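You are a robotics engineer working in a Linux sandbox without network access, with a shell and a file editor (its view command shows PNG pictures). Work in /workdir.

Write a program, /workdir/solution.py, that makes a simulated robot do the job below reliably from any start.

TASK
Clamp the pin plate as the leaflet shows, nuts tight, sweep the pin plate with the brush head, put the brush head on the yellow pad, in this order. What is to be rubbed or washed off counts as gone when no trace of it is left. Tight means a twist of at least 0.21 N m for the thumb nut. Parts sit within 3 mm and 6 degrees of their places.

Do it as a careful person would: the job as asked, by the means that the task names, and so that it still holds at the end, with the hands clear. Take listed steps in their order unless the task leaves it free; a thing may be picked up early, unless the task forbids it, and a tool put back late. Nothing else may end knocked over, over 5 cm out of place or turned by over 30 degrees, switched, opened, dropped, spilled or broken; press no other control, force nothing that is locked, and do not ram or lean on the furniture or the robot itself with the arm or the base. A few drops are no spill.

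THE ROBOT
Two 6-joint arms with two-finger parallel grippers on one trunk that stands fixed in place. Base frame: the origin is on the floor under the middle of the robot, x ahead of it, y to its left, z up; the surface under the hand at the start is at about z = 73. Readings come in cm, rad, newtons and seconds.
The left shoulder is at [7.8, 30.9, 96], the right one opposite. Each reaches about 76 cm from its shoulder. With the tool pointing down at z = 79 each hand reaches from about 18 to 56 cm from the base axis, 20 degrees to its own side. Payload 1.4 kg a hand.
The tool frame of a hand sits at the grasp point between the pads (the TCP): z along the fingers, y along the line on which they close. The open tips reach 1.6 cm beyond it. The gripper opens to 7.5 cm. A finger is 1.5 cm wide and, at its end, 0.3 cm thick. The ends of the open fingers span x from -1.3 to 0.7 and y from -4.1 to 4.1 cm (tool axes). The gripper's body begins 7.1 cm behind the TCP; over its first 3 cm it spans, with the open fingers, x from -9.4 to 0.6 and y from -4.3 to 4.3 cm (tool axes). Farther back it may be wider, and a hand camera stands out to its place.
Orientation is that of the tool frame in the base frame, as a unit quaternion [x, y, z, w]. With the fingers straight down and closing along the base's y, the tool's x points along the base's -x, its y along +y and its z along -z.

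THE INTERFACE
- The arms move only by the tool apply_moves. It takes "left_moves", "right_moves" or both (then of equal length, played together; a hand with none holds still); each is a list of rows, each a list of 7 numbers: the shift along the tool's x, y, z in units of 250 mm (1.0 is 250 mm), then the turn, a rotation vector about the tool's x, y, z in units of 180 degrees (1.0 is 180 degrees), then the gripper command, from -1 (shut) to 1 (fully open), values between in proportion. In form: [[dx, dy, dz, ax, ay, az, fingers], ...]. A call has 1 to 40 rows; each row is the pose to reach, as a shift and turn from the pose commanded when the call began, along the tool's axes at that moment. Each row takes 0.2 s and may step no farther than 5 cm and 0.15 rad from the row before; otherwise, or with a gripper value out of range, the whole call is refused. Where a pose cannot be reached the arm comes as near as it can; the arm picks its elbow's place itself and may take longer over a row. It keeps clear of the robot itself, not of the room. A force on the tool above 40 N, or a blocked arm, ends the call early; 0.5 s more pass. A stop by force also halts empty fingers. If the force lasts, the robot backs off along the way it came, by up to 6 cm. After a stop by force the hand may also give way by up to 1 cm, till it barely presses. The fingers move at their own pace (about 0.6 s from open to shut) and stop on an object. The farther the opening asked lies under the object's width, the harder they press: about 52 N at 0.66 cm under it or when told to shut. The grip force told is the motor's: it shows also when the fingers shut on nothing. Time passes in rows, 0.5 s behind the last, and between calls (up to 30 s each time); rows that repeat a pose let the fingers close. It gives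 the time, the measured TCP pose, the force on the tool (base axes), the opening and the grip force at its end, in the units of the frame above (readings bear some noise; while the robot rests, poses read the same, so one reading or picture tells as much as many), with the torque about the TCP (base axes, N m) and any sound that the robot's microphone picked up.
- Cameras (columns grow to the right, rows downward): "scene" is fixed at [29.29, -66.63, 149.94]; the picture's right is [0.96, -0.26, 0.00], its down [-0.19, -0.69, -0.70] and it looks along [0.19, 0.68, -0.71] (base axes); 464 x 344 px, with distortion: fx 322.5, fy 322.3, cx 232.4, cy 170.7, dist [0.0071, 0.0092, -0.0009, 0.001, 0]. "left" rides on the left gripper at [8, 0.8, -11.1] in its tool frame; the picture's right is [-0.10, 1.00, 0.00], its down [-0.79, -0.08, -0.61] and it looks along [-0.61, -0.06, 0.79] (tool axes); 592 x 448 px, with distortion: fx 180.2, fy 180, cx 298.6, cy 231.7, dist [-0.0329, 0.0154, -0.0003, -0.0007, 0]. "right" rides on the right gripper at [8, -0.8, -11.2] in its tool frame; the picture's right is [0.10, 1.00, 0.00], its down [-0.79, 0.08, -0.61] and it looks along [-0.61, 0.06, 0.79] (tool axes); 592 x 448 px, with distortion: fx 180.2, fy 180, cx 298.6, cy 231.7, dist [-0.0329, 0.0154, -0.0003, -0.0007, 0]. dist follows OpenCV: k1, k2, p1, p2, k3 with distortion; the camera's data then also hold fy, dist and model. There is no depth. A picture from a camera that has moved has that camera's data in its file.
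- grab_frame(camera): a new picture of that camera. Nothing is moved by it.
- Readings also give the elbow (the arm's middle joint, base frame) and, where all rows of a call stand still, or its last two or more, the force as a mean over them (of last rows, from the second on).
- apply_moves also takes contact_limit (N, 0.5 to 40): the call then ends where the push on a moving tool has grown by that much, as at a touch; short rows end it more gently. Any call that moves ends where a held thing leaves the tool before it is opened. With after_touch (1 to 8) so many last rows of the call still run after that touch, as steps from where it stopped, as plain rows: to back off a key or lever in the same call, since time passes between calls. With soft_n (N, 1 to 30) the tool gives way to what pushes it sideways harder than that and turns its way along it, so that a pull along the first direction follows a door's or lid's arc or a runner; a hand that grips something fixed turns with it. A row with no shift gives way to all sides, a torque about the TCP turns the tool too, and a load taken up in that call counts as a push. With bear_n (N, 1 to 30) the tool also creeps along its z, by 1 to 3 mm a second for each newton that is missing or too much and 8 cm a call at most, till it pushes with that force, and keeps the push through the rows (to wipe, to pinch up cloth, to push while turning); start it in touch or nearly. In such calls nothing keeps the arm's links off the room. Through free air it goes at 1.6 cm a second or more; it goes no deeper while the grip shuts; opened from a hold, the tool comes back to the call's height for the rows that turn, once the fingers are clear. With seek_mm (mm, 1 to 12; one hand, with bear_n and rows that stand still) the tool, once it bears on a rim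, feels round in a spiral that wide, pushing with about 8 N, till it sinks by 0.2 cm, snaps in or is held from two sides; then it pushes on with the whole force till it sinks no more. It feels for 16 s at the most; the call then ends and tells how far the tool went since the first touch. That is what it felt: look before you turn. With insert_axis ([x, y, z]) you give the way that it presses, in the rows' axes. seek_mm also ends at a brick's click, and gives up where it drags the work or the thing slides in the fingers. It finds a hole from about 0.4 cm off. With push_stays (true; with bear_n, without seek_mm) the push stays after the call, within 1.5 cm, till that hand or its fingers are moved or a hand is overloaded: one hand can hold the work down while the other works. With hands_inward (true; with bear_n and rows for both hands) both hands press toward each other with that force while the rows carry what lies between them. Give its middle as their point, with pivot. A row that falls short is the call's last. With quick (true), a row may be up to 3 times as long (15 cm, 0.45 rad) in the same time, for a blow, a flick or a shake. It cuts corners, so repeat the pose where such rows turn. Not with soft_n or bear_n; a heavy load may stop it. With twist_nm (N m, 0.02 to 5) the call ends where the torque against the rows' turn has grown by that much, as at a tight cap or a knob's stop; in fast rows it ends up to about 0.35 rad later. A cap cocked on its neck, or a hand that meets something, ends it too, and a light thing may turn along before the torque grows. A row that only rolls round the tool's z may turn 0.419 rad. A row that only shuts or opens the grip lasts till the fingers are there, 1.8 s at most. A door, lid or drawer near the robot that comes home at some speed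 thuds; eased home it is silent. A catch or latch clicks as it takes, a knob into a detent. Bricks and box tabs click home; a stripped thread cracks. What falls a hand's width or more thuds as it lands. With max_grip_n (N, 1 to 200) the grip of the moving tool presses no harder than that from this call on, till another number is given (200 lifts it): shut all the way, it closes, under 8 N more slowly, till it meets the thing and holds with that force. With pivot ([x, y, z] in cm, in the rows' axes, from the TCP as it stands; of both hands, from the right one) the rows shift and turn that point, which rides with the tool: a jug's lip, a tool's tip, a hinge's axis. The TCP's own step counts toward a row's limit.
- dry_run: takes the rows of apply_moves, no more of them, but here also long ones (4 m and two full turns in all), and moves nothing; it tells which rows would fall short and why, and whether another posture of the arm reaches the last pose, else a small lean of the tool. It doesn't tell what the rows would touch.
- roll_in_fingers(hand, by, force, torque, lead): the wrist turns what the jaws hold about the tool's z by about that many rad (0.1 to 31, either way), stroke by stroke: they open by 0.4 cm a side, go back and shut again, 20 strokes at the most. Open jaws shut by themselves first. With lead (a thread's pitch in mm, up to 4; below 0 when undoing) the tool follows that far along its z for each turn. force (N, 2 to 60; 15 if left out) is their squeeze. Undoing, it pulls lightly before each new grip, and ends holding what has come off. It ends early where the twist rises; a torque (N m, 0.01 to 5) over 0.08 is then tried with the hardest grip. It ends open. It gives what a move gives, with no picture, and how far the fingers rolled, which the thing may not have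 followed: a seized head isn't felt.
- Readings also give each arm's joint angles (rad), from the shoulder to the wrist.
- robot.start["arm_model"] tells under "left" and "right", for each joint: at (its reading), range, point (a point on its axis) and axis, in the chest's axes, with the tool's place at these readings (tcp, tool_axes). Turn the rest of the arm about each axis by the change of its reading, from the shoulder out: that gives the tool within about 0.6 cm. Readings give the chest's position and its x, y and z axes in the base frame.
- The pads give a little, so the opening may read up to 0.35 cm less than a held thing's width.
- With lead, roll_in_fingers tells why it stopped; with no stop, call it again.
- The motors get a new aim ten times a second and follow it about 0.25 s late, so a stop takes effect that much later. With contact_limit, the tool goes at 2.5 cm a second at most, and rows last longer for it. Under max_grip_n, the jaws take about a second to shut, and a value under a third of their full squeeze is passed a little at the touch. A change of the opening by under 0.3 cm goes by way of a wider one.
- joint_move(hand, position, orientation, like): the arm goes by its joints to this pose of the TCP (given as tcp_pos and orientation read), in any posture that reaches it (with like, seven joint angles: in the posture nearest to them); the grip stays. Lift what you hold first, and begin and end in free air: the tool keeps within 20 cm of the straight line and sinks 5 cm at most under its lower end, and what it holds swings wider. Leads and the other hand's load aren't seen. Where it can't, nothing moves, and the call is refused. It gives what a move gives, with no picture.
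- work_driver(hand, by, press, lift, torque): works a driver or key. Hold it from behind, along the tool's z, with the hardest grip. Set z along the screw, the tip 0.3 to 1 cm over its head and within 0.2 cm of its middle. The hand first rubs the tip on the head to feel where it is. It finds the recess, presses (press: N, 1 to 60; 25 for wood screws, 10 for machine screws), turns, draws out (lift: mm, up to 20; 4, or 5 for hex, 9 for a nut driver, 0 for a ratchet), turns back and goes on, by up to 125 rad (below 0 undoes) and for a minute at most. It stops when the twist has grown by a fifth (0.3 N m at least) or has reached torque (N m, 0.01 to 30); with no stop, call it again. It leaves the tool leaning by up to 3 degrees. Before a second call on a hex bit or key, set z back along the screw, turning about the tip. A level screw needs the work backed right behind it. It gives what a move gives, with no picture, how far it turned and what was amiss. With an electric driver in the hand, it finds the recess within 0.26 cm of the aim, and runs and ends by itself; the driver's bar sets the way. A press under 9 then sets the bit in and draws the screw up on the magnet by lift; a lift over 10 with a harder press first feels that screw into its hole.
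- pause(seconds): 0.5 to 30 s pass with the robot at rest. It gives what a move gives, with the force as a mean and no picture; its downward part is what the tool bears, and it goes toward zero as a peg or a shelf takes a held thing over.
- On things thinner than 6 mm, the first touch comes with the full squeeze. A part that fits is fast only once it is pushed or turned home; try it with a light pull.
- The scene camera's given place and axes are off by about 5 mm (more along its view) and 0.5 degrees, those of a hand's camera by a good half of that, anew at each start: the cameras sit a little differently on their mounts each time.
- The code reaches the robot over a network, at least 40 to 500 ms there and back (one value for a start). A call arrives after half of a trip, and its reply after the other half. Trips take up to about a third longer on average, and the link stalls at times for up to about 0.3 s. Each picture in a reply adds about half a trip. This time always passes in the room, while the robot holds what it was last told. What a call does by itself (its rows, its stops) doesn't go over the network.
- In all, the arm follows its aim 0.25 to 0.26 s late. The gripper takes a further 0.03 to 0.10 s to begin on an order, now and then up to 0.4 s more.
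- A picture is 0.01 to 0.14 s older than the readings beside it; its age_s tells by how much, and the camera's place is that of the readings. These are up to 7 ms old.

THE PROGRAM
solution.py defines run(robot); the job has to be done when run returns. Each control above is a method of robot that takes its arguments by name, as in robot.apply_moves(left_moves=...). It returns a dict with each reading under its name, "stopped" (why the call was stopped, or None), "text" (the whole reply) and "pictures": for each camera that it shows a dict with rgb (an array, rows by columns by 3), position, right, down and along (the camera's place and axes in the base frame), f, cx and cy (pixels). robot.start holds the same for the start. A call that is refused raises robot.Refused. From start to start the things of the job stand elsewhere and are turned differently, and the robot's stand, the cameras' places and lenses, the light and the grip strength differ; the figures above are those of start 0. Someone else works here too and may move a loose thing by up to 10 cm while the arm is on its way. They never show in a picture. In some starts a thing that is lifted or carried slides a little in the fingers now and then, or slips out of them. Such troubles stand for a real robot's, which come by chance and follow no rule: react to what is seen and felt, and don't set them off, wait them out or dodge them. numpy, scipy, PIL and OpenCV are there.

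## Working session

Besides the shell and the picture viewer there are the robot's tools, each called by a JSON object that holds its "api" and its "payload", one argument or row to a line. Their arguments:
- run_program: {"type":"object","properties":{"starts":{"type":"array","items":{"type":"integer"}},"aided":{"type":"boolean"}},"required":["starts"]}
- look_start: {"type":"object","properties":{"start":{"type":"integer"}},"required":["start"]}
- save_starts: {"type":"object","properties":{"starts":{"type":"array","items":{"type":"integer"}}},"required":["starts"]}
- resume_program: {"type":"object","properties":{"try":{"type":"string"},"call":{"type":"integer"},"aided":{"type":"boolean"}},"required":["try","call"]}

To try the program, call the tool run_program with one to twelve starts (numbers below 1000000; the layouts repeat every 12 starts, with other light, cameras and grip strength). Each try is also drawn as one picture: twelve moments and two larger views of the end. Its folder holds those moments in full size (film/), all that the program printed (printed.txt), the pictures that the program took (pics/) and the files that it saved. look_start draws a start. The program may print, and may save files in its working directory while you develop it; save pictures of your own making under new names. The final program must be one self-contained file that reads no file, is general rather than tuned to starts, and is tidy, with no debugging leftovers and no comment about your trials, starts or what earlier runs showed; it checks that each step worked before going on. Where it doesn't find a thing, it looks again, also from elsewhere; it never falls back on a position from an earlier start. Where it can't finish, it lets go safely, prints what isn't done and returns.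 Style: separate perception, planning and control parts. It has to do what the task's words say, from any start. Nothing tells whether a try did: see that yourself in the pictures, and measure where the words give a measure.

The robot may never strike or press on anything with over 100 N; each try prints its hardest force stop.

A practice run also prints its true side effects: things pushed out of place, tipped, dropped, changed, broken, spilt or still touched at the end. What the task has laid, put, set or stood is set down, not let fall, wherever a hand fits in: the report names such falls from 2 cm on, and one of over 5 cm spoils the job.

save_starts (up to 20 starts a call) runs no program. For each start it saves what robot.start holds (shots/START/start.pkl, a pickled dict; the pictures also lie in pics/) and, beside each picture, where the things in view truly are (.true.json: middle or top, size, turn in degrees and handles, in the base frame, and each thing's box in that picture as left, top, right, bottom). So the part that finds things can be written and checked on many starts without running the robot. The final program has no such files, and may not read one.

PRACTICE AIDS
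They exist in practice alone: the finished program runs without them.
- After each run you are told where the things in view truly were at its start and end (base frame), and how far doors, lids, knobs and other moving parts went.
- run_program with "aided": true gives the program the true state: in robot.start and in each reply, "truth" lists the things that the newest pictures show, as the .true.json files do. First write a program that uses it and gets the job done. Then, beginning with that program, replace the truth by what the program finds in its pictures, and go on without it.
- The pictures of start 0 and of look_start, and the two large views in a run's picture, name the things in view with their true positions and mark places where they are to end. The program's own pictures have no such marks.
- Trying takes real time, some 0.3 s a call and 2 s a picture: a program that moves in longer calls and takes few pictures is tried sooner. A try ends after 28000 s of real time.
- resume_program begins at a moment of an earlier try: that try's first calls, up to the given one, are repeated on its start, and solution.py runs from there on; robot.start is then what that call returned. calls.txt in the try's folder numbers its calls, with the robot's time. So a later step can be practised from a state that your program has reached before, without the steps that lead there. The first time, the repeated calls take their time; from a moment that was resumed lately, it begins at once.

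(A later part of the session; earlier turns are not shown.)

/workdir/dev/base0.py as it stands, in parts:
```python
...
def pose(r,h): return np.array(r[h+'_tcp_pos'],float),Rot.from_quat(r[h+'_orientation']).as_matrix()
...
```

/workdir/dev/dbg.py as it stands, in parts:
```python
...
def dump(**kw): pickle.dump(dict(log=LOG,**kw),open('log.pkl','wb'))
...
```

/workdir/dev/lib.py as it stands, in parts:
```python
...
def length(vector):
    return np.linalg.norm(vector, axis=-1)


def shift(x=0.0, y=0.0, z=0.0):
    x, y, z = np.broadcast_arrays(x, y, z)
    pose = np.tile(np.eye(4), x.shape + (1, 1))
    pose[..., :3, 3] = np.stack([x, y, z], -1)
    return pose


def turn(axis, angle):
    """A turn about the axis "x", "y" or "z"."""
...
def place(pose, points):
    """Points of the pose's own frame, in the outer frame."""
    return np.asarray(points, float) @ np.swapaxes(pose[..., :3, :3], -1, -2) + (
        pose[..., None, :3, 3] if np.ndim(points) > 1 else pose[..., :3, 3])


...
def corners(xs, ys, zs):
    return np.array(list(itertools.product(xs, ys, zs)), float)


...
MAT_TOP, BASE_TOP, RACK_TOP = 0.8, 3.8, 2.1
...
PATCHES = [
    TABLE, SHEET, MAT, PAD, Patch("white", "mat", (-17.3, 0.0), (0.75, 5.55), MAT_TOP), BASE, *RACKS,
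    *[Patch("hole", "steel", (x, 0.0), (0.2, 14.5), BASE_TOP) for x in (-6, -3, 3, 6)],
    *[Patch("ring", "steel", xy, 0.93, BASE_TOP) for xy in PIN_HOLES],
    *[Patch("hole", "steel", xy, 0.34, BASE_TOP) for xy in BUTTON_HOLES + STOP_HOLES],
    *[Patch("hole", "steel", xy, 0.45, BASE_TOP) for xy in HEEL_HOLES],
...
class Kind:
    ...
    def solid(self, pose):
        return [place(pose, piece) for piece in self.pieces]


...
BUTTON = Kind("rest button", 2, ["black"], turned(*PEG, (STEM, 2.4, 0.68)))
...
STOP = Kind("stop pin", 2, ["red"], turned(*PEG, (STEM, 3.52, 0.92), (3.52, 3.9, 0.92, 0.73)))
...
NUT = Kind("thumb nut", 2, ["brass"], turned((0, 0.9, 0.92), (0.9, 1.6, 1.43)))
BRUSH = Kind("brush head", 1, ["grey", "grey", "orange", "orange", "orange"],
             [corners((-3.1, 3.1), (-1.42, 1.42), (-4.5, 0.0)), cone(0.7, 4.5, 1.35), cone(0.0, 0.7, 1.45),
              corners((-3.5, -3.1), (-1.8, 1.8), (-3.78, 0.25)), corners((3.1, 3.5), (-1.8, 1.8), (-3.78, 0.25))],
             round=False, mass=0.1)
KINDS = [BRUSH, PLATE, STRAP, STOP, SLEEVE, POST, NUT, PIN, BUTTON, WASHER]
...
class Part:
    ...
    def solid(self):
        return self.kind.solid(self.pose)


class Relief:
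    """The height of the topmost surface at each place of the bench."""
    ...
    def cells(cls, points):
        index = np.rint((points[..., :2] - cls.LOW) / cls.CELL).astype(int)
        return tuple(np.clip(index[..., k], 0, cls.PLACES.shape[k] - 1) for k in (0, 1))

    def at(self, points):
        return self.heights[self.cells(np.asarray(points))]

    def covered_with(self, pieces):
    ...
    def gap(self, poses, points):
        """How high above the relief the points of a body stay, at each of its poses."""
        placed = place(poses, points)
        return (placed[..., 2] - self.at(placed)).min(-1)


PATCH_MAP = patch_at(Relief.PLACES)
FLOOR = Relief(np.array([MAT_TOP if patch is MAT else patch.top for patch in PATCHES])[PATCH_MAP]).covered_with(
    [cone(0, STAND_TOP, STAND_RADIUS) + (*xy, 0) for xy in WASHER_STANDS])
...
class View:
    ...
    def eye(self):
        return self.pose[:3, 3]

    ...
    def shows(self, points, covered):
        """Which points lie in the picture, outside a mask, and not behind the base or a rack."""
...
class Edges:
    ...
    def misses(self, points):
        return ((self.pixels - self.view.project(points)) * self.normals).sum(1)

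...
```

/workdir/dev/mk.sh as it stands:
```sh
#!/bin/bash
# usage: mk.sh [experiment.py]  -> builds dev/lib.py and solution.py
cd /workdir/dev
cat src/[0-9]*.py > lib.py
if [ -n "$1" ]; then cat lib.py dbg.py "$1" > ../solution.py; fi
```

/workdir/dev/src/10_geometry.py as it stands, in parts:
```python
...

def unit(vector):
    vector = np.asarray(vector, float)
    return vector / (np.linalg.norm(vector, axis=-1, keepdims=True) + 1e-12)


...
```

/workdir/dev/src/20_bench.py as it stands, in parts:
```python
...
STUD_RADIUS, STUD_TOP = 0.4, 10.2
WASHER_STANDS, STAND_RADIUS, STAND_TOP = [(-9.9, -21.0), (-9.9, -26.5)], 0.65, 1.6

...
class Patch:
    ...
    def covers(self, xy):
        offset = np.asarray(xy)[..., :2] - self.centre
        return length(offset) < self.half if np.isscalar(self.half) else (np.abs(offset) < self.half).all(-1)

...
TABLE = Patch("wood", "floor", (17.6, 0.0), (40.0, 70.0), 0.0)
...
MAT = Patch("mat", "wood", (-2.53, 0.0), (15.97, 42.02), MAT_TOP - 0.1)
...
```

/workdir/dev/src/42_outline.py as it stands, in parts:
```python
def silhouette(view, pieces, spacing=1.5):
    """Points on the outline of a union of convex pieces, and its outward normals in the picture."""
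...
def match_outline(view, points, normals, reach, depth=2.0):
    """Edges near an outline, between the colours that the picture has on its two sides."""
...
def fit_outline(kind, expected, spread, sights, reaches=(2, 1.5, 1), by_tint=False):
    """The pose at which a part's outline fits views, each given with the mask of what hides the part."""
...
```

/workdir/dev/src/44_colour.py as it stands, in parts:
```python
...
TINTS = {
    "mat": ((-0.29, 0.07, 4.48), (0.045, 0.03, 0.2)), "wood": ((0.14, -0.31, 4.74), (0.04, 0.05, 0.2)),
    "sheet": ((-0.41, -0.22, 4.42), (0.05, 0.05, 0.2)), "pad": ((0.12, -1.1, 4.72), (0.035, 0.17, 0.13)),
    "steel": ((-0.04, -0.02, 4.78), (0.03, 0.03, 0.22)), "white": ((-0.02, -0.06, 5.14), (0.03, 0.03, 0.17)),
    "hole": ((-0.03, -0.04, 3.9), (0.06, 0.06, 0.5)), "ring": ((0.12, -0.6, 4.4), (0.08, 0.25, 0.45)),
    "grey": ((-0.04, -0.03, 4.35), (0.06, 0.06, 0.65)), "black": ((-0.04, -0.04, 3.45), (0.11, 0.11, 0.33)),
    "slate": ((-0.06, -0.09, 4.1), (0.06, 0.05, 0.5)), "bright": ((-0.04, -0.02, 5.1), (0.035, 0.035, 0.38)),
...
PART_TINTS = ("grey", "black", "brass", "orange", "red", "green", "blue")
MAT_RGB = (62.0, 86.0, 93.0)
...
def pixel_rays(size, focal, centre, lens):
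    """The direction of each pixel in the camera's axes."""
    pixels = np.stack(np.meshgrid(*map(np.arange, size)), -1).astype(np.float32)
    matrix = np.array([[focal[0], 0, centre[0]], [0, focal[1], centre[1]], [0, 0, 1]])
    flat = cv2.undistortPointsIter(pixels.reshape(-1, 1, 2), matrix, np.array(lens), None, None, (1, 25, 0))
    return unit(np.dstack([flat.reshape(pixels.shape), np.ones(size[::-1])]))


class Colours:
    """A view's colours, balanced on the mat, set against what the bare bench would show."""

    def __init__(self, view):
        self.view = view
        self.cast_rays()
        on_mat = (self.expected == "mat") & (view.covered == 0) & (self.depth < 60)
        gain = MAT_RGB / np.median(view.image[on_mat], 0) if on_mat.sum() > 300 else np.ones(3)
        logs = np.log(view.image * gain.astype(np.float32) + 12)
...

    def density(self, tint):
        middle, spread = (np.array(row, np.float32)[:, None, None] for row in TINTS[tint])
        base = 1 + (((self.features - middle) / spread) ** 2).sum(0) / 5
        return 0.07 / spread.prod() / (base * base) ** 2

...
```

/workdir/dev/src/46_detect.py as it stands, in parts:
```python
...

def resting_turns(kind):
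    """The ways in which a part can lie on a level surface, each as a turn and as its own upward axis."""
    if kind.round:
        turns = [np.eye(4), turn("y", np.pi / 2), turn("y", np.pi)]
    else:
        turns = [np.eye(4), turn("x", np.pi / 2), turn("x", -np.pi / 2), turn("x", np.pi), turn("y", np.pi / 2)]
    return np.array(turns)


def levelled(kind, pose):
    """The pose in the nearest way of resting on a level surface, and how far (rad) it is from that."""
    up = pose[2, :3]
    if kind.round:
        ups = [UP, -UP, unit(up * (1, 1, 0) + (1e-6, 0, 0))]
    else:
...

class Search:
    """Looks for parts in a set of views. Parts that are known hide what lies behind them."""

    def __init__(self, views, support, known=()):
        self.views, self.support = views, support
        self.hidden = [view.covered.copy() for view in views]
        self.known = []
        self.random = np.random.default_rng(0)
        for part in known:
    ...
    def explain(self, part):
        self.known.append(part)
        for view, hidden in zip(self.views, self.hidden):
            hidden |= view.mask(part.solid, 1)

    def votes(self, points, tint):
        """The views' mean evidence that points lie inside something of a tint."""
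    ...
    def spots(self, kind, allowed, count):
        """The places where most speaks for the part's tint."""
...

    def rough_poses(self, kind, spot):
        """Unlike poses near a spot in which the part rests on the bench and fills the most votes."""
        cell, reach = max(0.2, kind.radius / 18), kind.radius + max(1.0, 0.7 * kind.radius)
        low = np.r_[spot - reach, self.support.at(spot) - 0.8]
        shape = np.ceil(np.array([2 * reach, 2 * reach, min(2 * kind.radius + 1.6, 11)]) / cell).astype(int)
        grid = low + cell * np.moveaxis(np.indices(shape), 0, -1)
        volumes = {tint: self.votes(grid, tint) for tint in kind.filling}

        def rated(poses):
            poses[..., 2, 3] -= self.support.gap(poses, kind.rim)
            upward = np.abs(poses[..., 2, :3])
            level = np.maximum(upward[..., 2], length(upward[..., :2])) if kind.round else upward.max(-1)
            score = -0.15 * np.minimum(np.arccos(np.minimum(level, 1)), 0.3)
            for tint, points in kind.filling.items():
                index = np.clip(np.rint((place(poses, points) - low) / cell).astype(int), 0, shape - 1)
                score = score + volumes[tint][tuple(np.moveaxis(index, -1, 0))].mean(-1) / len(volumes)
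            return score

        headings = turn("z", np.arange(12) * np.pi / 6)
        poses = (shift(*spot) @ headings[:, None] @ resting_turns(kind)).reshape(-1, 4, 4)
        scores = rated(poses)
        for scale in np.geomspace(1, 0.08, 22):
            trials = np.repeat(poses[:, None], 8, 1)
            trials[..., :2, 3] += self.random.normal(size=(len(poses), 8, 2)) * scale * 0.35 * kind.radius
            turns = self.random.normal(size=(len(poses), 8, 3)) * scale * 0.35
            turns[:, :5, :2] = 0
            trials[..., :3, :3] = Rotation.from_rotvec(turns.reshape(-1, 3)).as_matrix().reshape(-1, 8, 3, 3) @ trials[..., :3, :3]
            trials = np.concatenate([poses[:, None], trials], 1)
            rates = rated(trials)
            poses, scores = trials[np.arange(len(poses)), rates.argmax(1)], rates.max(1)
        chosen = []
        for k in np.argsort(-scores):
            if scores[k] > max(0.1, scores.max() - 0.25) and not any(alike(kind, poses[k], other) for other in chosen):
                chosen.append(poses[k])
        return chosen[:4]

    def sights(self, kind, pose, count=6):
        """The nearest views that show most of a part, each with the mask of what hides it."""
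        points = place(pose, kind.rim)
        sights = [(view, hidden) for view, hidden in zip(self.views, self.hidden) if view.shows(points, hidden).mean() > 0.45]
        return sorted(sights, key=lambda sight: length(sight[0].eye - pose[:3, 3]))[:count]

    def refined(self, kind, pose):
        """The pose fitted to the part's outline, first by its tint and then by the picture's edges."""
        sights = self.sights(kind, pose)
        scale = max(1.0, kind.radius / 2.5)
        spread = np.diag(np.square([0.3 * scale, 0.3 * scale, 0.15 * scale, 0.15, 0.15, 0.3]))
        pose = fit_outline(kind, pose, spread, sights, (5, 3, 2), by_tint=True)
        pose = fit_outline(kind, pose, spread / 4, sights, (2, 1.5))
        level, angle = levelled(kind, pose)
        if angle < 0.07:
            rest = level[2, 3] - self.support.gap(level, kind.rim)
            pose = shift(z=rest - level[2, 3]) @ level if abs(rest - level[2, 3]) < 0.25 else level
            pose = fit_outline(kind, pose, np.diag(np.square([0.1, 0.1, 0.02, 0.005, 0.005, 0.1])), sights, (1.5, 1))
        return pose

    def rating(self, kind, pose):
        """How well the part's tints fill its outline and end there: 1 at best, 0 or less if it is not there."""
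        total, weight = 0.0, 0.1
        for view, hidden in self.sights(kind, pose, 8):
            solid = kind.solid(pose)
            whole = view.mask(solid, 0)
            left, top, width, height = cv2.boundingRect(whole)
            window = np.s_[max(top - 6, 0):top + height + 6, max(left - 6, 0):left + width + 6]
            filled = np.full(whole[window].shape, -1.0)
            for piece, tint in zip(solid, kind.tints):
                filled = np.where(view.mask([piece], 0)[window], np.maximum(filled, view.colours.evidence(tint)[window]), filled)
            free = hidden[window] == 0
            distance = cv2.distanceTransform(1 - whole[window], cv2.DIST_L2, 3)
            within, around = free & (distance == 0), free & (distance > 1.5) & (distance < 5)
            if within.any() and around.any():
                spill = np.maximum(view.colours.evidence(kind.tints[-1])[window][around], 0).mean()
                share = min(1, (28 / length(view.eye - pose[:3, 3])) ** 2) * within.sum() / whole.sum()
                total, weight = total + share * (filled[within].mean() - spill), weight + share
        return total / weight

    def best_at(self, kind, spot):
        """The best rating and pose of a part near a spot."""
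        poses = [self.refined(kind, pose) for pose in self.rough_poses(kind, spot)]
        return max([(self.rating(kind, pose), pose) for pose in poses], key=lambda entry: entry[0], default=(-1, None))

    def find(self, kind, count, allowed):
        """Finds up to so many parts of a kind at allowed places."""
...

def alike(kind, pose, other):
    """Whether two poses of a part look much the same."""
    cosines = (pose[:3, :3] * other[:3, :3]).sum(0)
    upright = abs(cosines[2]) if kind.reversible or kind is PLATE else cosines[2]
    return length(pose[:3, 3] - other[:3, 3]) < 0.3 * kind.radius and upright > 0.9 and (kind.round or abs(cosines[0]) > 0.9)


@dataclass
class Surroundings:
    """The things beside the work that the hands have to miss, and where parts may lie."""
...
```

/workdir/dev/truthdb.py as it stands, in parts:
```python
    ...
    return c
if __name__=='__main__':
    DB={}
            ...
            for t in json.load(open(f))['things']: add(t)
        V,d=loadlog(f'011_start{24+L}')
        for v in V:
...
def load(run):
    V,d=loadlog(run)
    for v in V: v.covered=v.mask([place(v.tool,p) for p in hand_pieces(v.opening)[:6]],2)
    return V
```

View /workdir/pics/a.png

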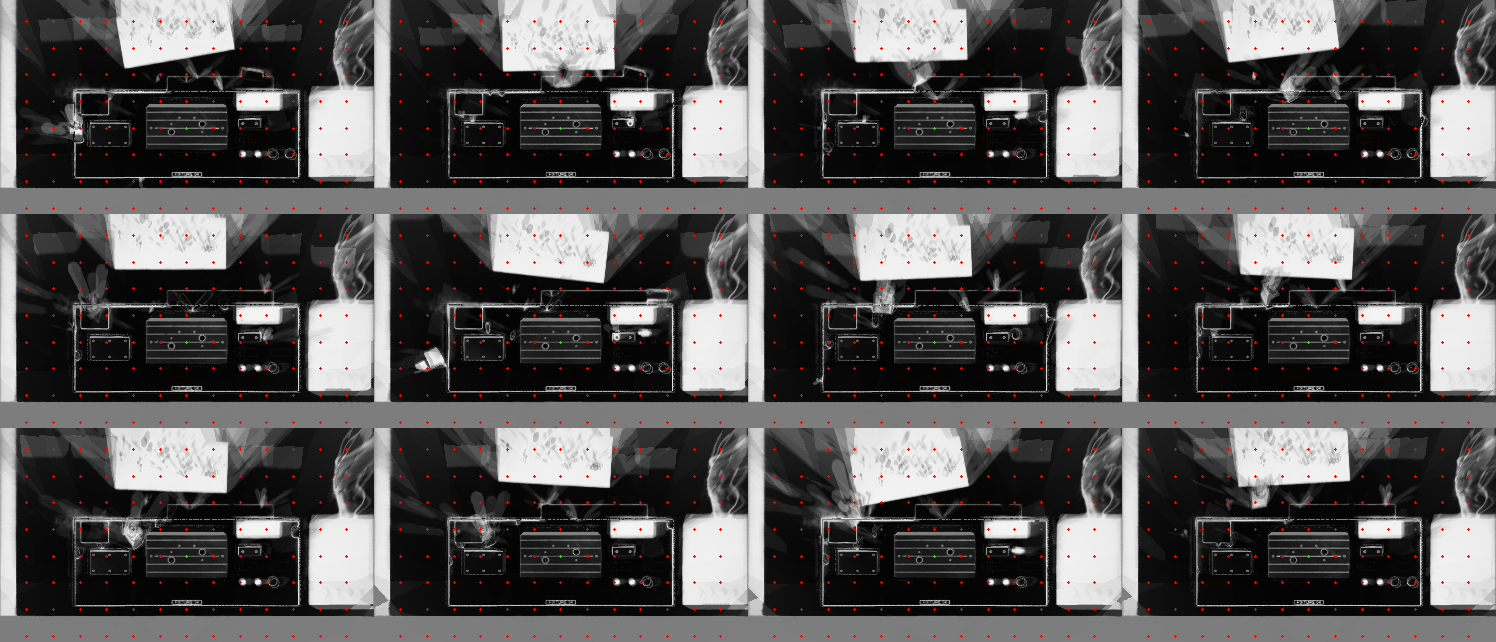

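```bash
cd /workdir/dev; python - <<'E'
s=open('src/46_detect.py').read()
a=s.index('@dataclass\nclass Surroundings')
s=s[:a]+'''def find_furnishings(views):
    """The leaflet and the tray as convex pieces, from the grey places of the table."""
    places = Relief.PLACES[::3, ::3]
    grey = Search(views, FLOOR).votes(np.dstack([places, FLOOR.at(places)]), "grey").astype(np.float32)
    offsets = np.moveaxis(np.indices((101, 141)), 0, -1) * 3 * Relief.CELL - np.array([50, 70]) * 3 * Relief.CELL
    best = (-np.inf, None)
    for yaw in np.radians(np.arange(-30, 31)):
        back, along = np.moveaxis(offsets @ turn("z", yaw)[:2, :2], -1, 0)
        footprint = (back > 0) & (back < 5) & (np.abs(along) < LEAFLET_WIDTH / 2)
        border = (back > -3) & (back < 5) & (np.abs(along) < LEAFLET_WIDTH / 2 + 3)
        score = cv2.filter2D(grey, -1, (2.0 * footprint - border).astype(np.float32)) * (places[..., 0] > 14)
        if score.max() > best[0]:
            best = (score.max(), shift(*places[np.unravel_index(score.argmax(), score.shape)]) @ turn("z", yaw))
    side = (-LEAFLET_WIDTH / 2 - 0.5, LEAFLET_WIDTH / 2 + 0.5)
    leaflet = place(best[1], np.vstack([corners((-0.3, 18), side, [0]), corners((12.5, 18), side, [27])]))
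    beside = (grey > 0.5) & (places[..., 1] < -MAT.half[1]) & (np.abs(places[..., 0]) < 20)
    tray = places[cv2.morphologyEx(beside.astype(np.uint8), cv2.MORPH_OPEN, np.ones((12, 12), np.uint8)) > 0]
    if not len(tray):
        return [leaflet]
    return [leaflet, corners(*zip(tray.min(0) - 0.3, tray.max(0) + 0.3), (0, TRAY_TOP))]


'''
open('src/46_detect.py','w').write(s)
s=open('src/20_bench.py').read()
s=s.replace("WASHER_STANDS,","LEAFLET_WIDTH, TRAY_TOP = 42.0, 3.0\nWASHER_STANDS,")
open('src/20_bench.py','w').write(s)
E
./mk.sh; cat > tdet.py <<'E'
from truthdb import *
PO=pickle.load(open('po.pkl','rb'))
def detect(V):
    F=find_furnishings(V);room=FLOOR.covered_with(F);allowed=(room.heights==FLOOR.heights)&TABLE.covers(Relief.PLACES)&(Relief.PLACES[...,0]<30)&(np.abs(Relief.PLACES[...,1])<60)
    S=Search(V,FLOOR);parts=[]
    for k in KINDS: parts+=S.find(k,k.count,allowed)
    return F,parts,S
if __name__=='__main__':
  for L in map(int,sys.argv[1:]):
    V=load(f'011_start{24+L}');t=time.time();F,parts,S=detect(V);print('L',L,len(parts),f'{time.time()-t:.1f}s',F[0][0],F[1][-1],'min rating',np.round(min(p.rating for p in parts),2))
    pickle.dump((F,[(p.kind.name,p.pose) for p in parts]),open(f'det{L}.pkl','wb'))
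    for p in parts:
        c=[(length(T[:3,3]-p.pose[:3,3]),T,tl) for n,T,tl in PO[L] if n==p.kind.name];tilt=np.degrees(np.arccos(p.pose[2,2].clip(-1,1)))
        d,T,tl=min(c,key=lambda e:e[0]) if c else (99,None,0)
        dt=abs(tilt-tl);dt=min(dt,abs(180-tilt-tl)) if p.kind.reversible else dt
        if d>.13 or dt>3 or p.rating<.45: print('   ',p.kind.name,p.pose[:3,3],f'tilt {tilt:.0f} rating {p.rating:.2f}',f'err {d:.2f} true tilt {tl}' if d<5 else 'no truth')
    for n,T,tl in PO[L]:
        if not any(p.kind.name==n and length(T[:3,3]-p.pose[:3,3])<1 for p in parts): print('    MISSED',n,T[:3,3],tl)
E
export OMP_NUM_THREADS=1; python tdet.py 0 1 2 3 4 5 > a.txt 2>&1 & python tdet.py 6 7 8 9 10 11 > b.txt 2>&1; wait; cat a.txt b.txt
```

```text
L 6 17 16.5s [ 24.33 -14.62   0.  ] [ 15.18 -45.33   3.  ] min rating 0.38
    pin plate [  9.22 -26.81   1.69] tilt 179 rating 0.70 err 0.03 true tilt 0
    stop pin [ 5.9  22.38  3.61] tilt 180 rating 0.69 err 0.91 true tilt 0
    stop pin [17.17 27.02  1.17] tilt 99 rating 0.51 err 0.17 true tilt 90
    buffer sleeve [ 17.57 -17.65   1.34] tilt 8 rating 0.58 err 0.15 true tilt 0
    buffer sleeve [ 17.31 -12.29   1.26] tilt 13 rating 0.49 err 0.11 true tilt 0
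    heel post [ 21.24 -56.88   1.02] tilt 107 rating 0.44 no truth
    thumb nut [  2.23 -30.39   1.49] tilt 8 rating 0.80 err 0.11 true tilt 0
    locating pin [-2.23 39.44  2.6 ] tilt 22 rating 0.51 err 0.08 true tilt 0
    locating pin [10.62 37.64  1.79] tilt 34 rating 0.39 no truth
    rest button [ 18.79 -23.19   1.07] tilt 10 rating 0.53 no truth
    rest button [  3.88 -45.92   0.69] tilt 85 rating 0.38 no truth
    thick washer [ -9.87 -26.47   2.  ] tilt 18 rating 0.79 err 0.21 true tilt 0
    thick washer [ -9.89 -21.03   2.  ] tilt 144 rating 0.75 err 0.20 true tilt 0
    MISSED locating pin [ 7.9 47.5  1.8] 0
    MISSED rest button [10.7 37.6  2. ] 0
    MISSED rest button [-14.7  43.    1.2] 0
    MISSED heel post [ 18.9 -23.1   2.5] 0
L 7 18 15.1s [ 22.83 -16.45   0.  ] [ 15.93 -45.33   3.  ] min rating 0.21
    brush head [16.17 15.66  4.9 ] tilt 8 rating 0.61 no truth
    strap clamp [ -4.18 -22.4    1.4 ] tilt 4 rating 0.79 err 0.02 true tilt 0
    strap clamp [ 19.06 -61.16   0.93] tilt 84 rating 0.39 no truth
    stop pin [ 8.11 35.73  2.72] tilt 12 rating 0.21 err 0.25 true tilt 0
    buffer sleeve [ 15.72 -24.74   1.17] tilt 4 rating 0.55 err 0.14 true tilt 0
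    heel post [12.86 -3.03  3.25] tilt 172 rating 0.47 err 0.10 true tilt 0
    thumb nut [ -9.77 -32.21   1.97] tilt 56 rating 0.82 err 0.44 true tilt 0
    locating pin [ 2.41 40.74  2.55] tilt 11 rating 0.46 err 0.07 true tilt 0
    rest button [ 22.09 -56.74   1.26] tilt 5 rating 0.44 no truth
    rest button [-13.78 -46.14   0.49] tilt 85 rating 0.43 no truth
    thick washer [ -9.88 -26.52   1.99] tilt 160 rating 0.83 err 0.20 true tilt 0
    thick washer [ -9.88 -21.02   1.91] tilt 35 rating 0.77 err 0.11 true tilt 0
    MISSED rest button [ 2.3 35.   2. ] 8
    MISSED rest button [11.9 24.8  2. ] 0
    MISSED strap clamp [ 14.  -13.3   1.2] 36
L 8 18 15.6s [ 23.2  -15.35   0.  ] [ 15.18 -45.33   3.  ] min rating 0.4
    brush head [ 5.98 20.37  5.31] tilt 0 rating 0.71 no truth
    pin plate [  9.25 -26.8    1.68] tilt 179 rating 0.71 err 0.06 true tilt 0
    strap clamp [ -4.18 -22.37   1.44] tilt 174 rating 0.79 err 0.05 true tilt 0
    strap clamp [ -4.18 -35.12   1.47] tilt 5 rating 0.79 err 0.08 true tilt 0
    buffer sleeve [ 18.43 -16.86   1.18] tilt 168 rating 0.63 err 0.19 true tilt 0
    heel post [17.39 -1.18  2.48] tilt 0 rating 0.41 err 0.03 true tilt 0
    heel post [ 21.48 -56.92   1.02] tilt 75 rating 0.40 no truth
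    thumb nut [  7.99 -40.6    2.11] tilt 169 rating 0.75 no truth
    locating pin [16.82 29.68  1.52] tilt 175 rating 0.46 err 0.28 true tilt 0
    locating pin [ 3.05 31.52  2.61] tilt 0 rating 0.40 err 0.05 true tilt 0
    rest button [-16.96 -46.1    0.67] tilt 90 rating 0.52 no truth
    rest button [-10.14 -46.07   0.64] tilt 81 rating 0.47 no truth
    thick washer [ -9.89 -26.47   2.13] tilt 17 rating 0.85 err 0.33 true tilt 0
    thick washer [ -9.89 -21.03   2.02] tilt 37 rating 0.84 err 0.22 true tilt 0
    MISSED rest button [18.7 15.7  1.2] 0
    MISSED rest button [ 9.4 29.8  2. ] 0
    MISSED heel post [ 17.9 -27.9   2.5] 0
L 9 18 314.3s [ 25.45 -18.7    0.  ] [ 15.93 -45.33   3.  ] min rating 0.39
    brush head [ 6.74 27.6   5.29] tilt 0 rating 0.68 no truth
    pin plate [  9.25 -26.8    1.69] tilt 179 rating 0.69 err 0.06 true tilt 0
    strap clamp [ -4.18 -35.13   1.48] tilt 172 rating 0.79 err 0.08 true tilt 0
    strap clamp [ -4.19 -22.38   1.46] tilt 12 rating 0.78 err 0.07 true tilt 0
    stop pin [14.25 32.21  2.67] tilt 173 rating 0.59 err 0.77 true tilt 0
    buffer sleeve [ 17.59 -21.19   1.34] tilt 11 rating 0.57 err 0.12 true tilt 0
    buffer sleeve [ 10.83 -11.77   2.5 ] tilt 54 rating 0.39 err 0.42 true tilt 0
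    heel post [19.44  5.02  2.23] tilt 7 rating 0.46 err 0.28 true tilt 0
    heel post [ 21.8  -57.09   0.95] tilt 104 rating 0.40 no truth
    thumb nut [ -9.9  -31.95   1.67] tilt 5 rating 0.83 err 0.08 true tilt 0
    thumb nut [ 11.14 -41.03   1.59] tilt 0 rating 0.72 no truth
    locating pin [11.84 16.26  2.52] tilt 137 rating 0.54 err 0.10 true tilt 0
    locating pin [ 3.49 36.75  2.58] tilt 36 rating 0.47 err 0.20 true tilt 0
    rest button [-16.82 -45.98   0.48] tilt 82 rating 0.48 no truth
    rest button [12.89 -6.88  1.93] tilt 11 rating 0.46 no truth
    thick washer [ -9.87 -26.49   2.06] tilt 162 rating 0.83 err 0.26 true tilt 0
    thick washer [ -9.88 -21.03   2.14] tilt 32 rating 0.81 err 0.35 true tilt 0
    MISSED rest button [17.6  8.7  1.2] 0
    MISSED rest button [ 7. 38.  2.] 0
    MISSED heel post [13.1 -6.9  3.3] 0
L 10 18 14.3s [ 26.18 -13.54   0.  ] [ 15.55 -45.33   3.  ] min rating 0.36
    brush head [12.44 30.32  5.3 ] tilt 0 rating 0.55 no truth
    strap clamp [ -4.19 -35.12   1.47] tilt 6 rating 0.77 err 0.07 true tilt 0
    strap clamp [ -4.19 -22.39   1.46] tilt 169 rating 0.77 err 0.06 true tilt 0
    stop pin [-2.71 40.39  3.46] tilt 176 rating 0.69 err 0.76 true tilt 0
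    stop pin [ 5.67 33.22  2.62] tilt 11 rating 0.36 err 0.22 true tilt 0
    buffer sleeve [  0.76 -35.05   2.15] tilt 5 rating 0.66 err 0.08 true tilt 0
    buffer sleeve [ 12.98 -38.32   1.89] tilt 164 rating 0.47 err 0.30 true tilt 0
    heel post [ 21.49 -56.53   1.41] tilt 96 rating 0.47 no truth
    thumb nut [ 17.98 -26.08   0.73] tilt 5 rating 0.66 no truth
    locating pin [ 7.24 22.47  2.66] tilt 19 rating 0.57 err 0.08 true tilt 0
    rest button [14.44 -2.83  1.2 ] tilt 8 rating 0.59 no truth
    rest button [-14.07 -45.73   0.67] tilt 90 rating 0.45 no truth
    thick washer [ -9.91 -21.02   2.03] tilt 29 rating 0.83 err 0.23 true tilt 0
    thick washer [ -9.9  -26.5    2.05] tilt 167 rating 0.79 err 0.25 true tilt 0
    MISSED rest button [15.3 24.   1.2] 0
    MISSED rest button [ 4. 40.  2.] 0
    MISSED heel post [14.4 -2.7  2.5] 0
L 11 18 15.2s [ 28.08 -16.11   0.  ] [ 15.18 -45.33   3.  ] min rating 0.39
    brush head [19.21 19.05  4.47] tilt 1 rating 0.62 no truth
    strap clamp [ -4.2  -35.13   1.41] tilt 173 rating 0.78 err 0.03 true tilt 0
    stop pin [-6.19 41.78  3.44] tilt 180 rating 0.74 err 0.74 true tilt 0
    stop pin [ 3.93 29.25  3.43] tilt 174 rating 0.68 err 0.73 true tilt 0
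    buffer sleeve [  6.97 -39.68   2.13] tilt 174 rating 0.72 err 0.05 true tilt 0
    heel post [-16.03 -46.05   1.05] tilt 90 rating 0.45 no truth
    locating pin [ 5.11 33.7   1.44] tilt 108 rating 0.58 err 0.11 true tilt 90
    rest button [ 18.86 -28.59   0.89] tilt 43 rating 0.53 no truth
    rest button [ 20.71 -56.32   0.68] tilt 90 rating 0.39 no truth
    thick washer [ -9.87 -26.49   2.05] tilt 159 rating 0.78 err 0.25 true tilt 0
    thick washer [ -9.88 -21.02   2.03] tilt 36 rating 0.76 err 0.23 true tilt 0
    MISSED rest button [17.1 29.7  1.2] 0
    MISSED rest button [ 6.7 45.3  1.2] 0
    MISSED heel post [ 18.8 -28.7   2.5] 0
```

```bash
cd /workdir/dev; python - <<'E'
s=open('src/44_colour.py').read()
a=s.index('class Colours');b=s.index('    def density')
s=s[:a]+'''def bare_bench(view):
    """For each pixel, the number of the tint that the bare bench shows there, and its distance."""
    rays = pixel_rays(*map(tuple, (view.size, view.focal, view.centre, view.lens))) @ view.pose[:3, :3].T
    fall = np.maximum(-rays[..., 2], 1e-3)
    grey = list(TINTS).index("grey")
    tints = np.array([list(TINTS).index(patch.colour) for patch in PATCHES])
    tops = np.array([patch.top for patch in PATCHES])
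    expected, distance = np.full(fall.shape, grey), view.eye[2] / fall
    for level in (0.0, MAT.top, 1.4, RACK_TOP, 2.7, 3.3, BASE_TOP):
        depth = (view.eye[2] - level) / fall
        points = view.eye + rays * depth[..., None]
        patch = PATCH_MAP[Relief.cells(points)]
        hit = tops[patch] > level - 0.01 if level else TABLE.covers(points)
        expected[hit] = np.where(tops[patch[hit]] < level + 0.11, tints[patch[hit]], grey)
        distance[hit] = depth[hit]
    return expected, distance.astype(np.float32)


class Colours:
    """A view's colours, balanced on the mat, set against what the bare bench would show."""

    def __init__(self, view):
        expected, self.depth = bare_bench(view)
        on_mat = (expected == list(TINTS).index("mat")) & (view.covered == 0) & (self.depth < 60)
        gain = MAT_RGB / np.median(view.image[on_mat], 0) if on_mat.sum() > 300 else np.ones(3)
        logs = np.log(view.image * gain.astype(np.float32) + 12)
        self.features = np.array([logs[..., 0] - logs[..., 1], logs[..., 2] - logs[..., 1], logs.mean(2)])
        self.known = {}
        self.rest = 0.15 * np.mean([self.density(tint) for tint in PART_TINTS], 0) + 0.01
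        for number in np.unique(expected):
            self.rest += cv2.blur((expected == number).astype(np.float32), (3, 3)) * self.density(list(TINTS)[number])

'''+s[b:]
s=s.replace('"black": ((-0.04, -0.04, 3.45), (0.11, 0.11, 0.33))','"black": ((-0.04, -0.03, 3.5), (0.1, 0.1, 0.4))')
open('src/44_colour.py','w').write(s)

s=open('src/42_outline.py').read()
s=s.rstrip()+'''


def outline_agreement(kind, pose, sights):
    """The share of a part's outline that runs along edges of the pictures."""
    total, weight = 0.0, 1.0
    for view, covered in sights:
        points, normals = silhouette(view, kind.solid(pose), 1.0)
        seen = view.shows(points, covered)
        edges = match_outline(view, points[seen], normals[seen], 1.5, 1.5)
        total, weight = total + np.exp(-2 * edges.misses(edges.points) ** 2).sum(), weight + seen.sum()
    return total / weight


'''
open('src/42_outline.py','w').write(s)

s=open('src/46_detect.py').read()
a=s.index('def resting_turns');b=s.index('class Search')
s=s[:a]+'''def resting_turns(kind):
    """The ways in which a part can lie on a level surface."""
    turns = [np.eye(4), turn("y" if kind.round else "x", np.pi / 2)]
    if kind in (BUTTON, STOP, NUT):
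        turns.append(turn("y", np.pi))
    return np.array(turns)


def doubt(across, height, tilt, heading):
    """The covariance of a pose from its standard deviations in bench axes."""
    return np.diag(np.square([across, across, height, tilt, tilt, heading]))


'''+s[b:]
a=s.index('    def rough_poses');b=s.index('    def sights')
s=s[:a]+'''    def rough_poses(self, kind, spot):
        """Unlike poses near a spot that fill the most votes, each with whether the part lies level."""
        cell, reach = max(0.2, kind.radius / 18), kind.radius + max(1.0, 0.7 * kind.radius)
        low = np.r_[spot - reach, self.support.at(spot) - 0.8]
        shape = np.ceil(np.array([2 * reach, 2 * reach, min(2 * kind.radius + 1.6, 11)]) / cell).astype(int)
        grid = low + cell * np.moveaxis(np.indices(shape), 0, -1)
        volumes = {tint: self.votes(grid, tint) for tint in kind.filling}

        def rated(poses):
            poses[..., 2, 3] -= self.support.gap(poses, kind.rim)
            score = 0
            for tint, points in kind.filling.items():
                index = np.clip(np.rint((place(poses, points) - low) / cell).astype(int), 0, shape - 1)
                score = score + volumes[tint][tuple(np.moveaxis(index, -1, 0))].mean(-1)
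            return score / len(volumes)

        def climbed(poses, freedom):
            for scale in np.geomspace(1, 0.08, 18):
                steps = self.random.normal(size=(len(poses), 9, 5)) * scale * 0.35
                steps[:, 0] = 0
                trials = np.repeat(poses[:, None], 9, 1)
                trials[..., :2, 3] += steps[..., :2] * kind.radius
                turns = Rotation.from_rotvec((steps[..., 2:] * freedom).reshape(-1, 3)).as_matrix()
                trials[..., :3, :3] = turns.reshape(-1, 9, 3, 3) @ trials[..., :3, :3]
                scores = rated(trials)
                poses = trials[np.arange(len(poses)), scores.argmax(1)]
            return poses, scores.max(1)

        seeds = (shift(*spot) @ turn("z", np.arange(10) * np.pi / 5)[:, None] @ resting_turns(kind)).reshape(-1, 4, 4)
        chosen = []
        for level, count in ((True, 4), (False, 5)):
            seeds, scores = climbed(seeds, (0, 0, 1) if level else (1, 1, 1))
            for k in np.argsort(-scores):
                fresh = not any(alike(kind, seeds[k], other) for other, same in chosen if same == level)
                if fresh and len(chosen) < count and scores[k] > max(0.05, scores.max() - 0.35):
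                    chosen.append((seeds[k], level))
        return chosen

'''+s[b:]
a=s.index('    def refined');b=s.index('    def rating')
s=s[:a]+'''    def refined(self, kind, pose, level):
        """The pose fitted to the part's outline, first by its tint and then by the picture's edges."""
        sights = self.sights(kind, pose)
        across = 0.12 * max(2.5, kind.radius)
        spread = doubt(across, 0.01, 0.002, 0.3) if level else doubt(across, across / 3, 0.12, 0.3)
        pose = fit_outline(kind, pose, spread, sights, (5, 3), by_tint=True)
        if level:
            pose = shift(z=-self.support.gap(pose, kind.rim)) @ pose
        return fit_outline(kind, pose, spread, sights, (2.5, 1.5, 1))

'''+s[b:]
a=s.index('    def best_at');b=s.index('def alike')
s=s[:a]+'''    def best_of(self, kind, guesses):
        """The best merit and pose that guesses lead to. A level pose is preferred."""
        def judged(pose, level):
            pose = self.refined(kind, pose, level)
            merit = self.rating(kind, pose) + outline_agreement(kind, pose, self.sights(kind, pose))
            if DEBUG: print('      ',kind.name,pose[:3,3],pose[:3,2],level,np.round([self.rating(kind,pose),merit-self.rating(kind,pose)],2))
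            return merit + 0.06 * level, pose

        best = max([judged(*guess) for guess in guesses], key=first, default=(-1, None))
        return max(best, judged(best[1], False), key=first) if best[0] > 0.3 else best

    def find(self, kind, count, allowed):
        """Finds up to so many parts of a kind at allowed places."""
        finds = [self.best_of(kind, self.rough_poses(kind, spot)) for spot in self.spots(kind, allowed, count + 2)]
        parts = []
        for merit, pose in sorted(finds, key=first, reverse=True):
            if len(parts) < count and merit > 0.6 and allowed[Relief.cells(pose[:3, 3])] and self.rating(kind, pose) > 0.15:
                parts.append(Part(kind, pose))
                parts[-1].rating = merit
                self.explain(parts[-1])
        return parts


DEBUG=False
'''+s[b:]
open('src/46_detect.py','w').write(s)
s=open('src/10_geometry.py').read()
s=s.replace('def unit(','def first(entry):\n    return entry[0]\n\n\ndef unit(',1)
open('src/10_geometry.py','w').write(s)
s=open('tdet.py').read()
s=s.replace("&(np.abs(Relief.PLACES[...,1])<60)","&(Relief.PLACES[...,1]<60)&(Relief.PLACES[...,1]>F[1][-1,1])").replace("p.rating<.45","p.rating<.9").replace("if d>.13","if (d>.15 and p.kind not in(NUT,BRUSH)) or (d<5 and d>.15)").replace("or dt>3","or (dt>3 and (d<5 or p.kind is not BRUSH))")
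open('tdet.py','w').write(s)
E
./mk.sh;export OMP_NUM_THREADS=1; python tdet.py 0 1 2 3 4 5 > a.txt 2>&1 & python tdet.py 6 7 8 9 10 11 > b.txt 2>&1; wait; cat a.txt b.txt
```

```text
L 0 17 17.7s [ 29.19 -18.48   0.  ] [ 15.18 -45.33   3.  ] min rating 0.91
    strap clamp [ 19.14 -24.46   0.52] tilt 4 rating 1.31 err 0.11 true tilt 0
    stop pin [ 5.52 42.56  1.95] tilt 10 rating 1.16 err 0.08 true tilt 0
    buffer sleeve [  6.86 -39.49   2.15] tilt 7 rating 1.39 err 0.07 true tilt 0
    thick washer [ -9.84 -21.02   2.  ] tilt 19 rating 1.31 err 0.21 true tilt 0
    thick washer [ -9.94 -26.48   2.  ] tilt 13 rating 1.29 err 0.20 true tilt 0
    MISSED rest button [16.8 11.7  1.2] 0
L 1 18 18.7s [ 21.7 -21.    0. ] [ 15.18 -45.33   3.  ] min rating 0.92
    strap clamp [ -4.17 -22.38   1.36] tilt 5 rating 1.55 err 0.05 true tilt 0
    strap clamp [ 19.39 -27.42   0.58] tilt 3 rating 1.41 err 0.03 true tilt 0
    buffer sleeve [  8.8  -43.56   1.06] tilt 78 rating 1.27 err 0.33 true tilt 90
    heel post [  1.85 -26.03   3.82] tilt 169 rating 0.92 err 0.44 true tilt 0
    thick washer [ -9.85 -26.5    2.01] tilt 22 rating 1.32 err 0.21 true tilt 0
    thick washer [ -9.86 -21.04   1.95] tilt 21 rating 1.26 err 0.16 true tilt 0
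L 2 18 18.1s [ 25.08 -12.75   0.  ] [ 15.55 -45.33   3.  ] min rating 0.88
    buffer sleeve [ 17.95 -18.3    1.37] tilt 4 rating 1.22 err 0.08 true tilt 0
    thumb nut [  3.41 -40.24   1.54] tilt 7 rating 1.41 no truth
    locating pin [ 6.92 48.35  1.66] tilt 6 rating 1.04 err 0.15 true tilt 0
    rest button [-0.61 40.91  2.  ] tilt 0 rating 0.88 err 0.01 true tilt 0
    thick washer [ -9.84 -26.52   1.98] tilt 22 rating 1.31 err 0.19 true tilt 0
    thick washer [ -9.85 -21.06   2.03] tilt 19 rating 1.28 err 0.25 true tilt 0
L 3 16 18.3s [ 29.57 -11.88   0.  ] [ 15.18 -45.33   3.  ] min rating 0.93
    strap clamp [  2.75 -38.76   1.39] tilt 6 rating 1.37 err 0.08 true tilt 0
    buffer sleeve [  1.69 -32.01   2.15] tilt 4 rating 1.30 err 0.05 true tilt 0
    buffer sleeve [ 18.92 -24.2    1.27] tilt 10 rating 0.93 err 0.03 true tilt 0
    thumb nut [ -9.92 -38.22   1.61] tilt 6 rating 1.41 err 0.03 true tilt 0
    thick washer [ -9.87 -26.48   2.07] tilt 20 rating 1.43 err 0.27 true tilt 0
    thick washer [ -9.88 -21.02   2.02] tilt 37 rating 1.30 err 0.23 true tilt 0
    MISSED rest button [-3.  45.4  1.2] 180
    MISSED rest button [19.  20.7  0.7] 90
L 4 16 18.6s [ 27.33 -15.38   0.  ] [ 15.55 -45.33   3.  ] min rating 0.84
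    strap clamp [ -4.19 -35.12   1.48] tilt 4 rating 1.45 err 0.08 true tilt 0
    buffer sleeve [ 18.82 -10.67   1.23] tilt 7 rating 1.14 err 0.08 true tilt 0
    buffer sleeve [  1.46 -41.08   2.25] tilt 176 rating 1.04 err 0.16 true tilt 0
    heel post [ 17.76 -29.09   2.5 ] tilt 0 rating 0.84 err 0.04 true tilt 0
    thick washer [ -9.87 -26.48   2.09] tilt 18 rating 1.33 err 0.29 true tilt 0
    thick washer [ -9.89 -20.99   2.06] tilt 17 rating 1.26 err 0.26 true tilt 0
    MISSED rest button [ 3.7 41.3  2. ] 0
L 5 17 18.8s [ 21.7  -16.73   0.  ] [ 15.93 -45.33   3.  ] min rating 0.82
    strap clamp [ 16.61 -36.26   0.68] tilt 8 rating 1.04 err 0.14 true tilt 0
    buffer sleeve [  0.4  -34.58   2.18] tilt 177 rating 1.25 err 0.08 true tilt 0
    buffer sleeve [ 10.94 -37.3    2.21] tilt 8 rating 1.17 err 0.12 true tilt 0
    heel post [  1.91 -20.96   3.79] tilt 168 rating 0.84 err 0.44 true tilt 0
    thumb nut [ -9.86 -32.02   2.54] tilt 175 rating 1.41 err 0.94 true tilt 0
    rest button [11.8  13.7   1.93] tilt 2 rating 0.82 err 0.07 true tilt 0
    thick washer [ -9.87 -26.5    2.09] tilt 19 rating 1.36 err 0.30 true tilt 0
    thick washer [ -9.86 -21.03   2.02] tilt 15 rating 1.31 err 0.23 true tilt 0
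    MISSED rest button [17.8 17.9  1.2] 0
L 6 16 17.6s [ 24.33 -14.62   0.  ] [ 15.18 -45.33   3.  ] min rating 0.88
    strap clamp [ -4.17 -22.39   1.36] tilt 4 rating 1.46 err 0.05 true tilt 0
    stop pin [17.28 27.07  0.88] tilt 91 rating 1.14 err 0.16 true tilt 90
    buffer sleeve [ 17.62 -17.64   1.31] tilt 175 rating 1.21 err 0.10 true tilt 0
    buffer sleeve [ 17.16 -12.33   1.31] tilt 6 rating 0.99 err 0.05 true tilt 0
    rest button [-14.71  42.92   1.2 ] tilt 0 rating 0.88 err 0.08 true tilt 0
    thick washer [ -9.87 -26.55   2.1 ] tilt 20 rating 1.35 err 0.31 true tilt 0
    thick washer [ -9.88 -21.04   1.99] tilt 38 rating 1.24 err 0.19 true tilt 0
    MISSED rest button [10.7 37.6  2. ] 0
L 7 15 17.1s [ 22.83 -16.45   0.  ] [ 15.18 -45.33   3.  ] min rating 0.97
    strap clamp [ -4.17 -22.4    1.36] tilt 6 rating 1.57 err 0.05 true tilt 0
    strap clamp [ 14.08 -13.16   0.9 ] tilt 30 rating 1.36 err 0.34 true tilt 36
    buffer sleeve [ 15.72 -24.74   1.15] tilt 4 rating 1.13 err 0.15 true tilt 0
    thick washer [ -9.86 -26.51   1.98] tilt 22 rating 1.48 err 0.18 true tilt 0
    thick washer [ -9.88 -21.04   1.96] tilt 38 rating 1.28 err 0.17 true tilt 0
    MISSED rest button [ 2.3 35.   2. ] 8
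    MISSED rest button [11.9 24.8  2. ] 0
    MISSED stop pin [ 7.9 35.6  2.7] 0
L 8 16 18.5s [ 23.2  -15.35   0.  ] [ 15.18 -45.33   3.  ] min rating 0.77
    buffer sleeve [  1.71 -29.68   2.11] tilt 3 rating 1.25 err 0.03 true tilt 0
    buffer sleeve [ 18.19 -16.9    1.36] tilt 7 rating 1.16 err 0.12 true tilt 0
    heel post [ 18.01 -27.93   2.34] tilt 7 rating 0.77 err 0.20 true tilt 0
    thick washer [ -9.88 -21.     2.03] tilt 37 rating 1.35 err 0.24 true tilt 0
    thick washer [ -9.88 -26.5    2.16] tilt 16 rating 1.27 err 0.36 true tilt 0
    MISSED rest button [18.7 15.7  1.2] 0
    MISSED rest button [ 9.4 29.8  2. ] 0
L 9 16 18.7s [ 25.45 -18.7    0.  ] [ 15.18 -45.33   3.  ] min rating 0.91
    stop pin [14.27 32.21  1.97] tilt 4 rating 1.15 err 0.08 true tilt 0
    buffer sleeve [ 17.67 -21.18   1.34] tilt 5 rating 1.13 err 0.05 true tilt 0
    thumb nut [ 11.2  -41.07   1.47] tilt 6 rating 1.26 no truth
    thick washer [ -9.87 -26.51   2.05] tilt 17 rating 1.48 err 0.25 true tilt 0
    thick washer [ -9.88 -21.03   2.15] tilt 32 rating 1.31 err 0.35 true tilt 0
    MISSED rest button [17.6  8.7  1.2] 0
    MISSED rest button [ 7. 38.  2.] 0
L 10 16 18.0s [ 26.18 -13.54   0.  ] [ 15.18 -45.33   3.  ] min rating 0.89
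    strap clamp [ -4.19 -22.39   1.4 ] tilt 5 rating 1.48 err 0.02 true tilt 0
    strap clamp [ -4.18 -35.12   1.45] tilt 8 rating 1.46 err 0.06 true tilt 0
    stop pin [ 5.47 33.12  2.73] tilt 1 rating 0.89 err 0.05 true tilt 0
    buffer sleeve [  0.75 -35.04   2.15] tilt 176 rating 1.24 err 0.08 true tilt 0
    buffer sleeve [ 12.91 -38.28   1.98] tilt 14 rating 0.99 err 0.18 true tilt 0
    thick washer [ -9.89 -26.51   2.03] tilt 12 rating 1.34 err 0.23 true tilt 0
    thick washer [ -9.89 -21.04   2.02] tilt 38 rating 1.34 err 0.23 true tilt 0
    MISSED rest button [15.3 24.   1.2] 0
    MISSED rest button [ 4. 40.  2.] 0
L 11 16 17.7s [ 28.08 -16.11   0.  ] [ 15.18 -45.33   3.  ] min rating 1.03
    strap clamp [ -4.16 -22.37   1.33] tilt 5 rating 1.54 err 0.08 true tilt 0
    buffer sleeve [  6.97 -39.69   2.13] tilt 6 rating 1.38 err 0.04 true tilt 0
    buffer sleeve [ 18.59 -15.99   1.34] tilt 4 rating 1.28 err 0.12 true tilt 0
    thick washer [ -9.89 -21.01   2.04] tilt 36 rating 1.27 err 0.24 true tilt 0
    thick washer [ -9.88 -26.5    2.02] tilt 18 rating 1.27 err 0.23 true tilt 0
    MISSED rest button [17.1 29.7  1.2] 0
    MISSED rest button [ 6.7 45.3  1.2] 0
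```

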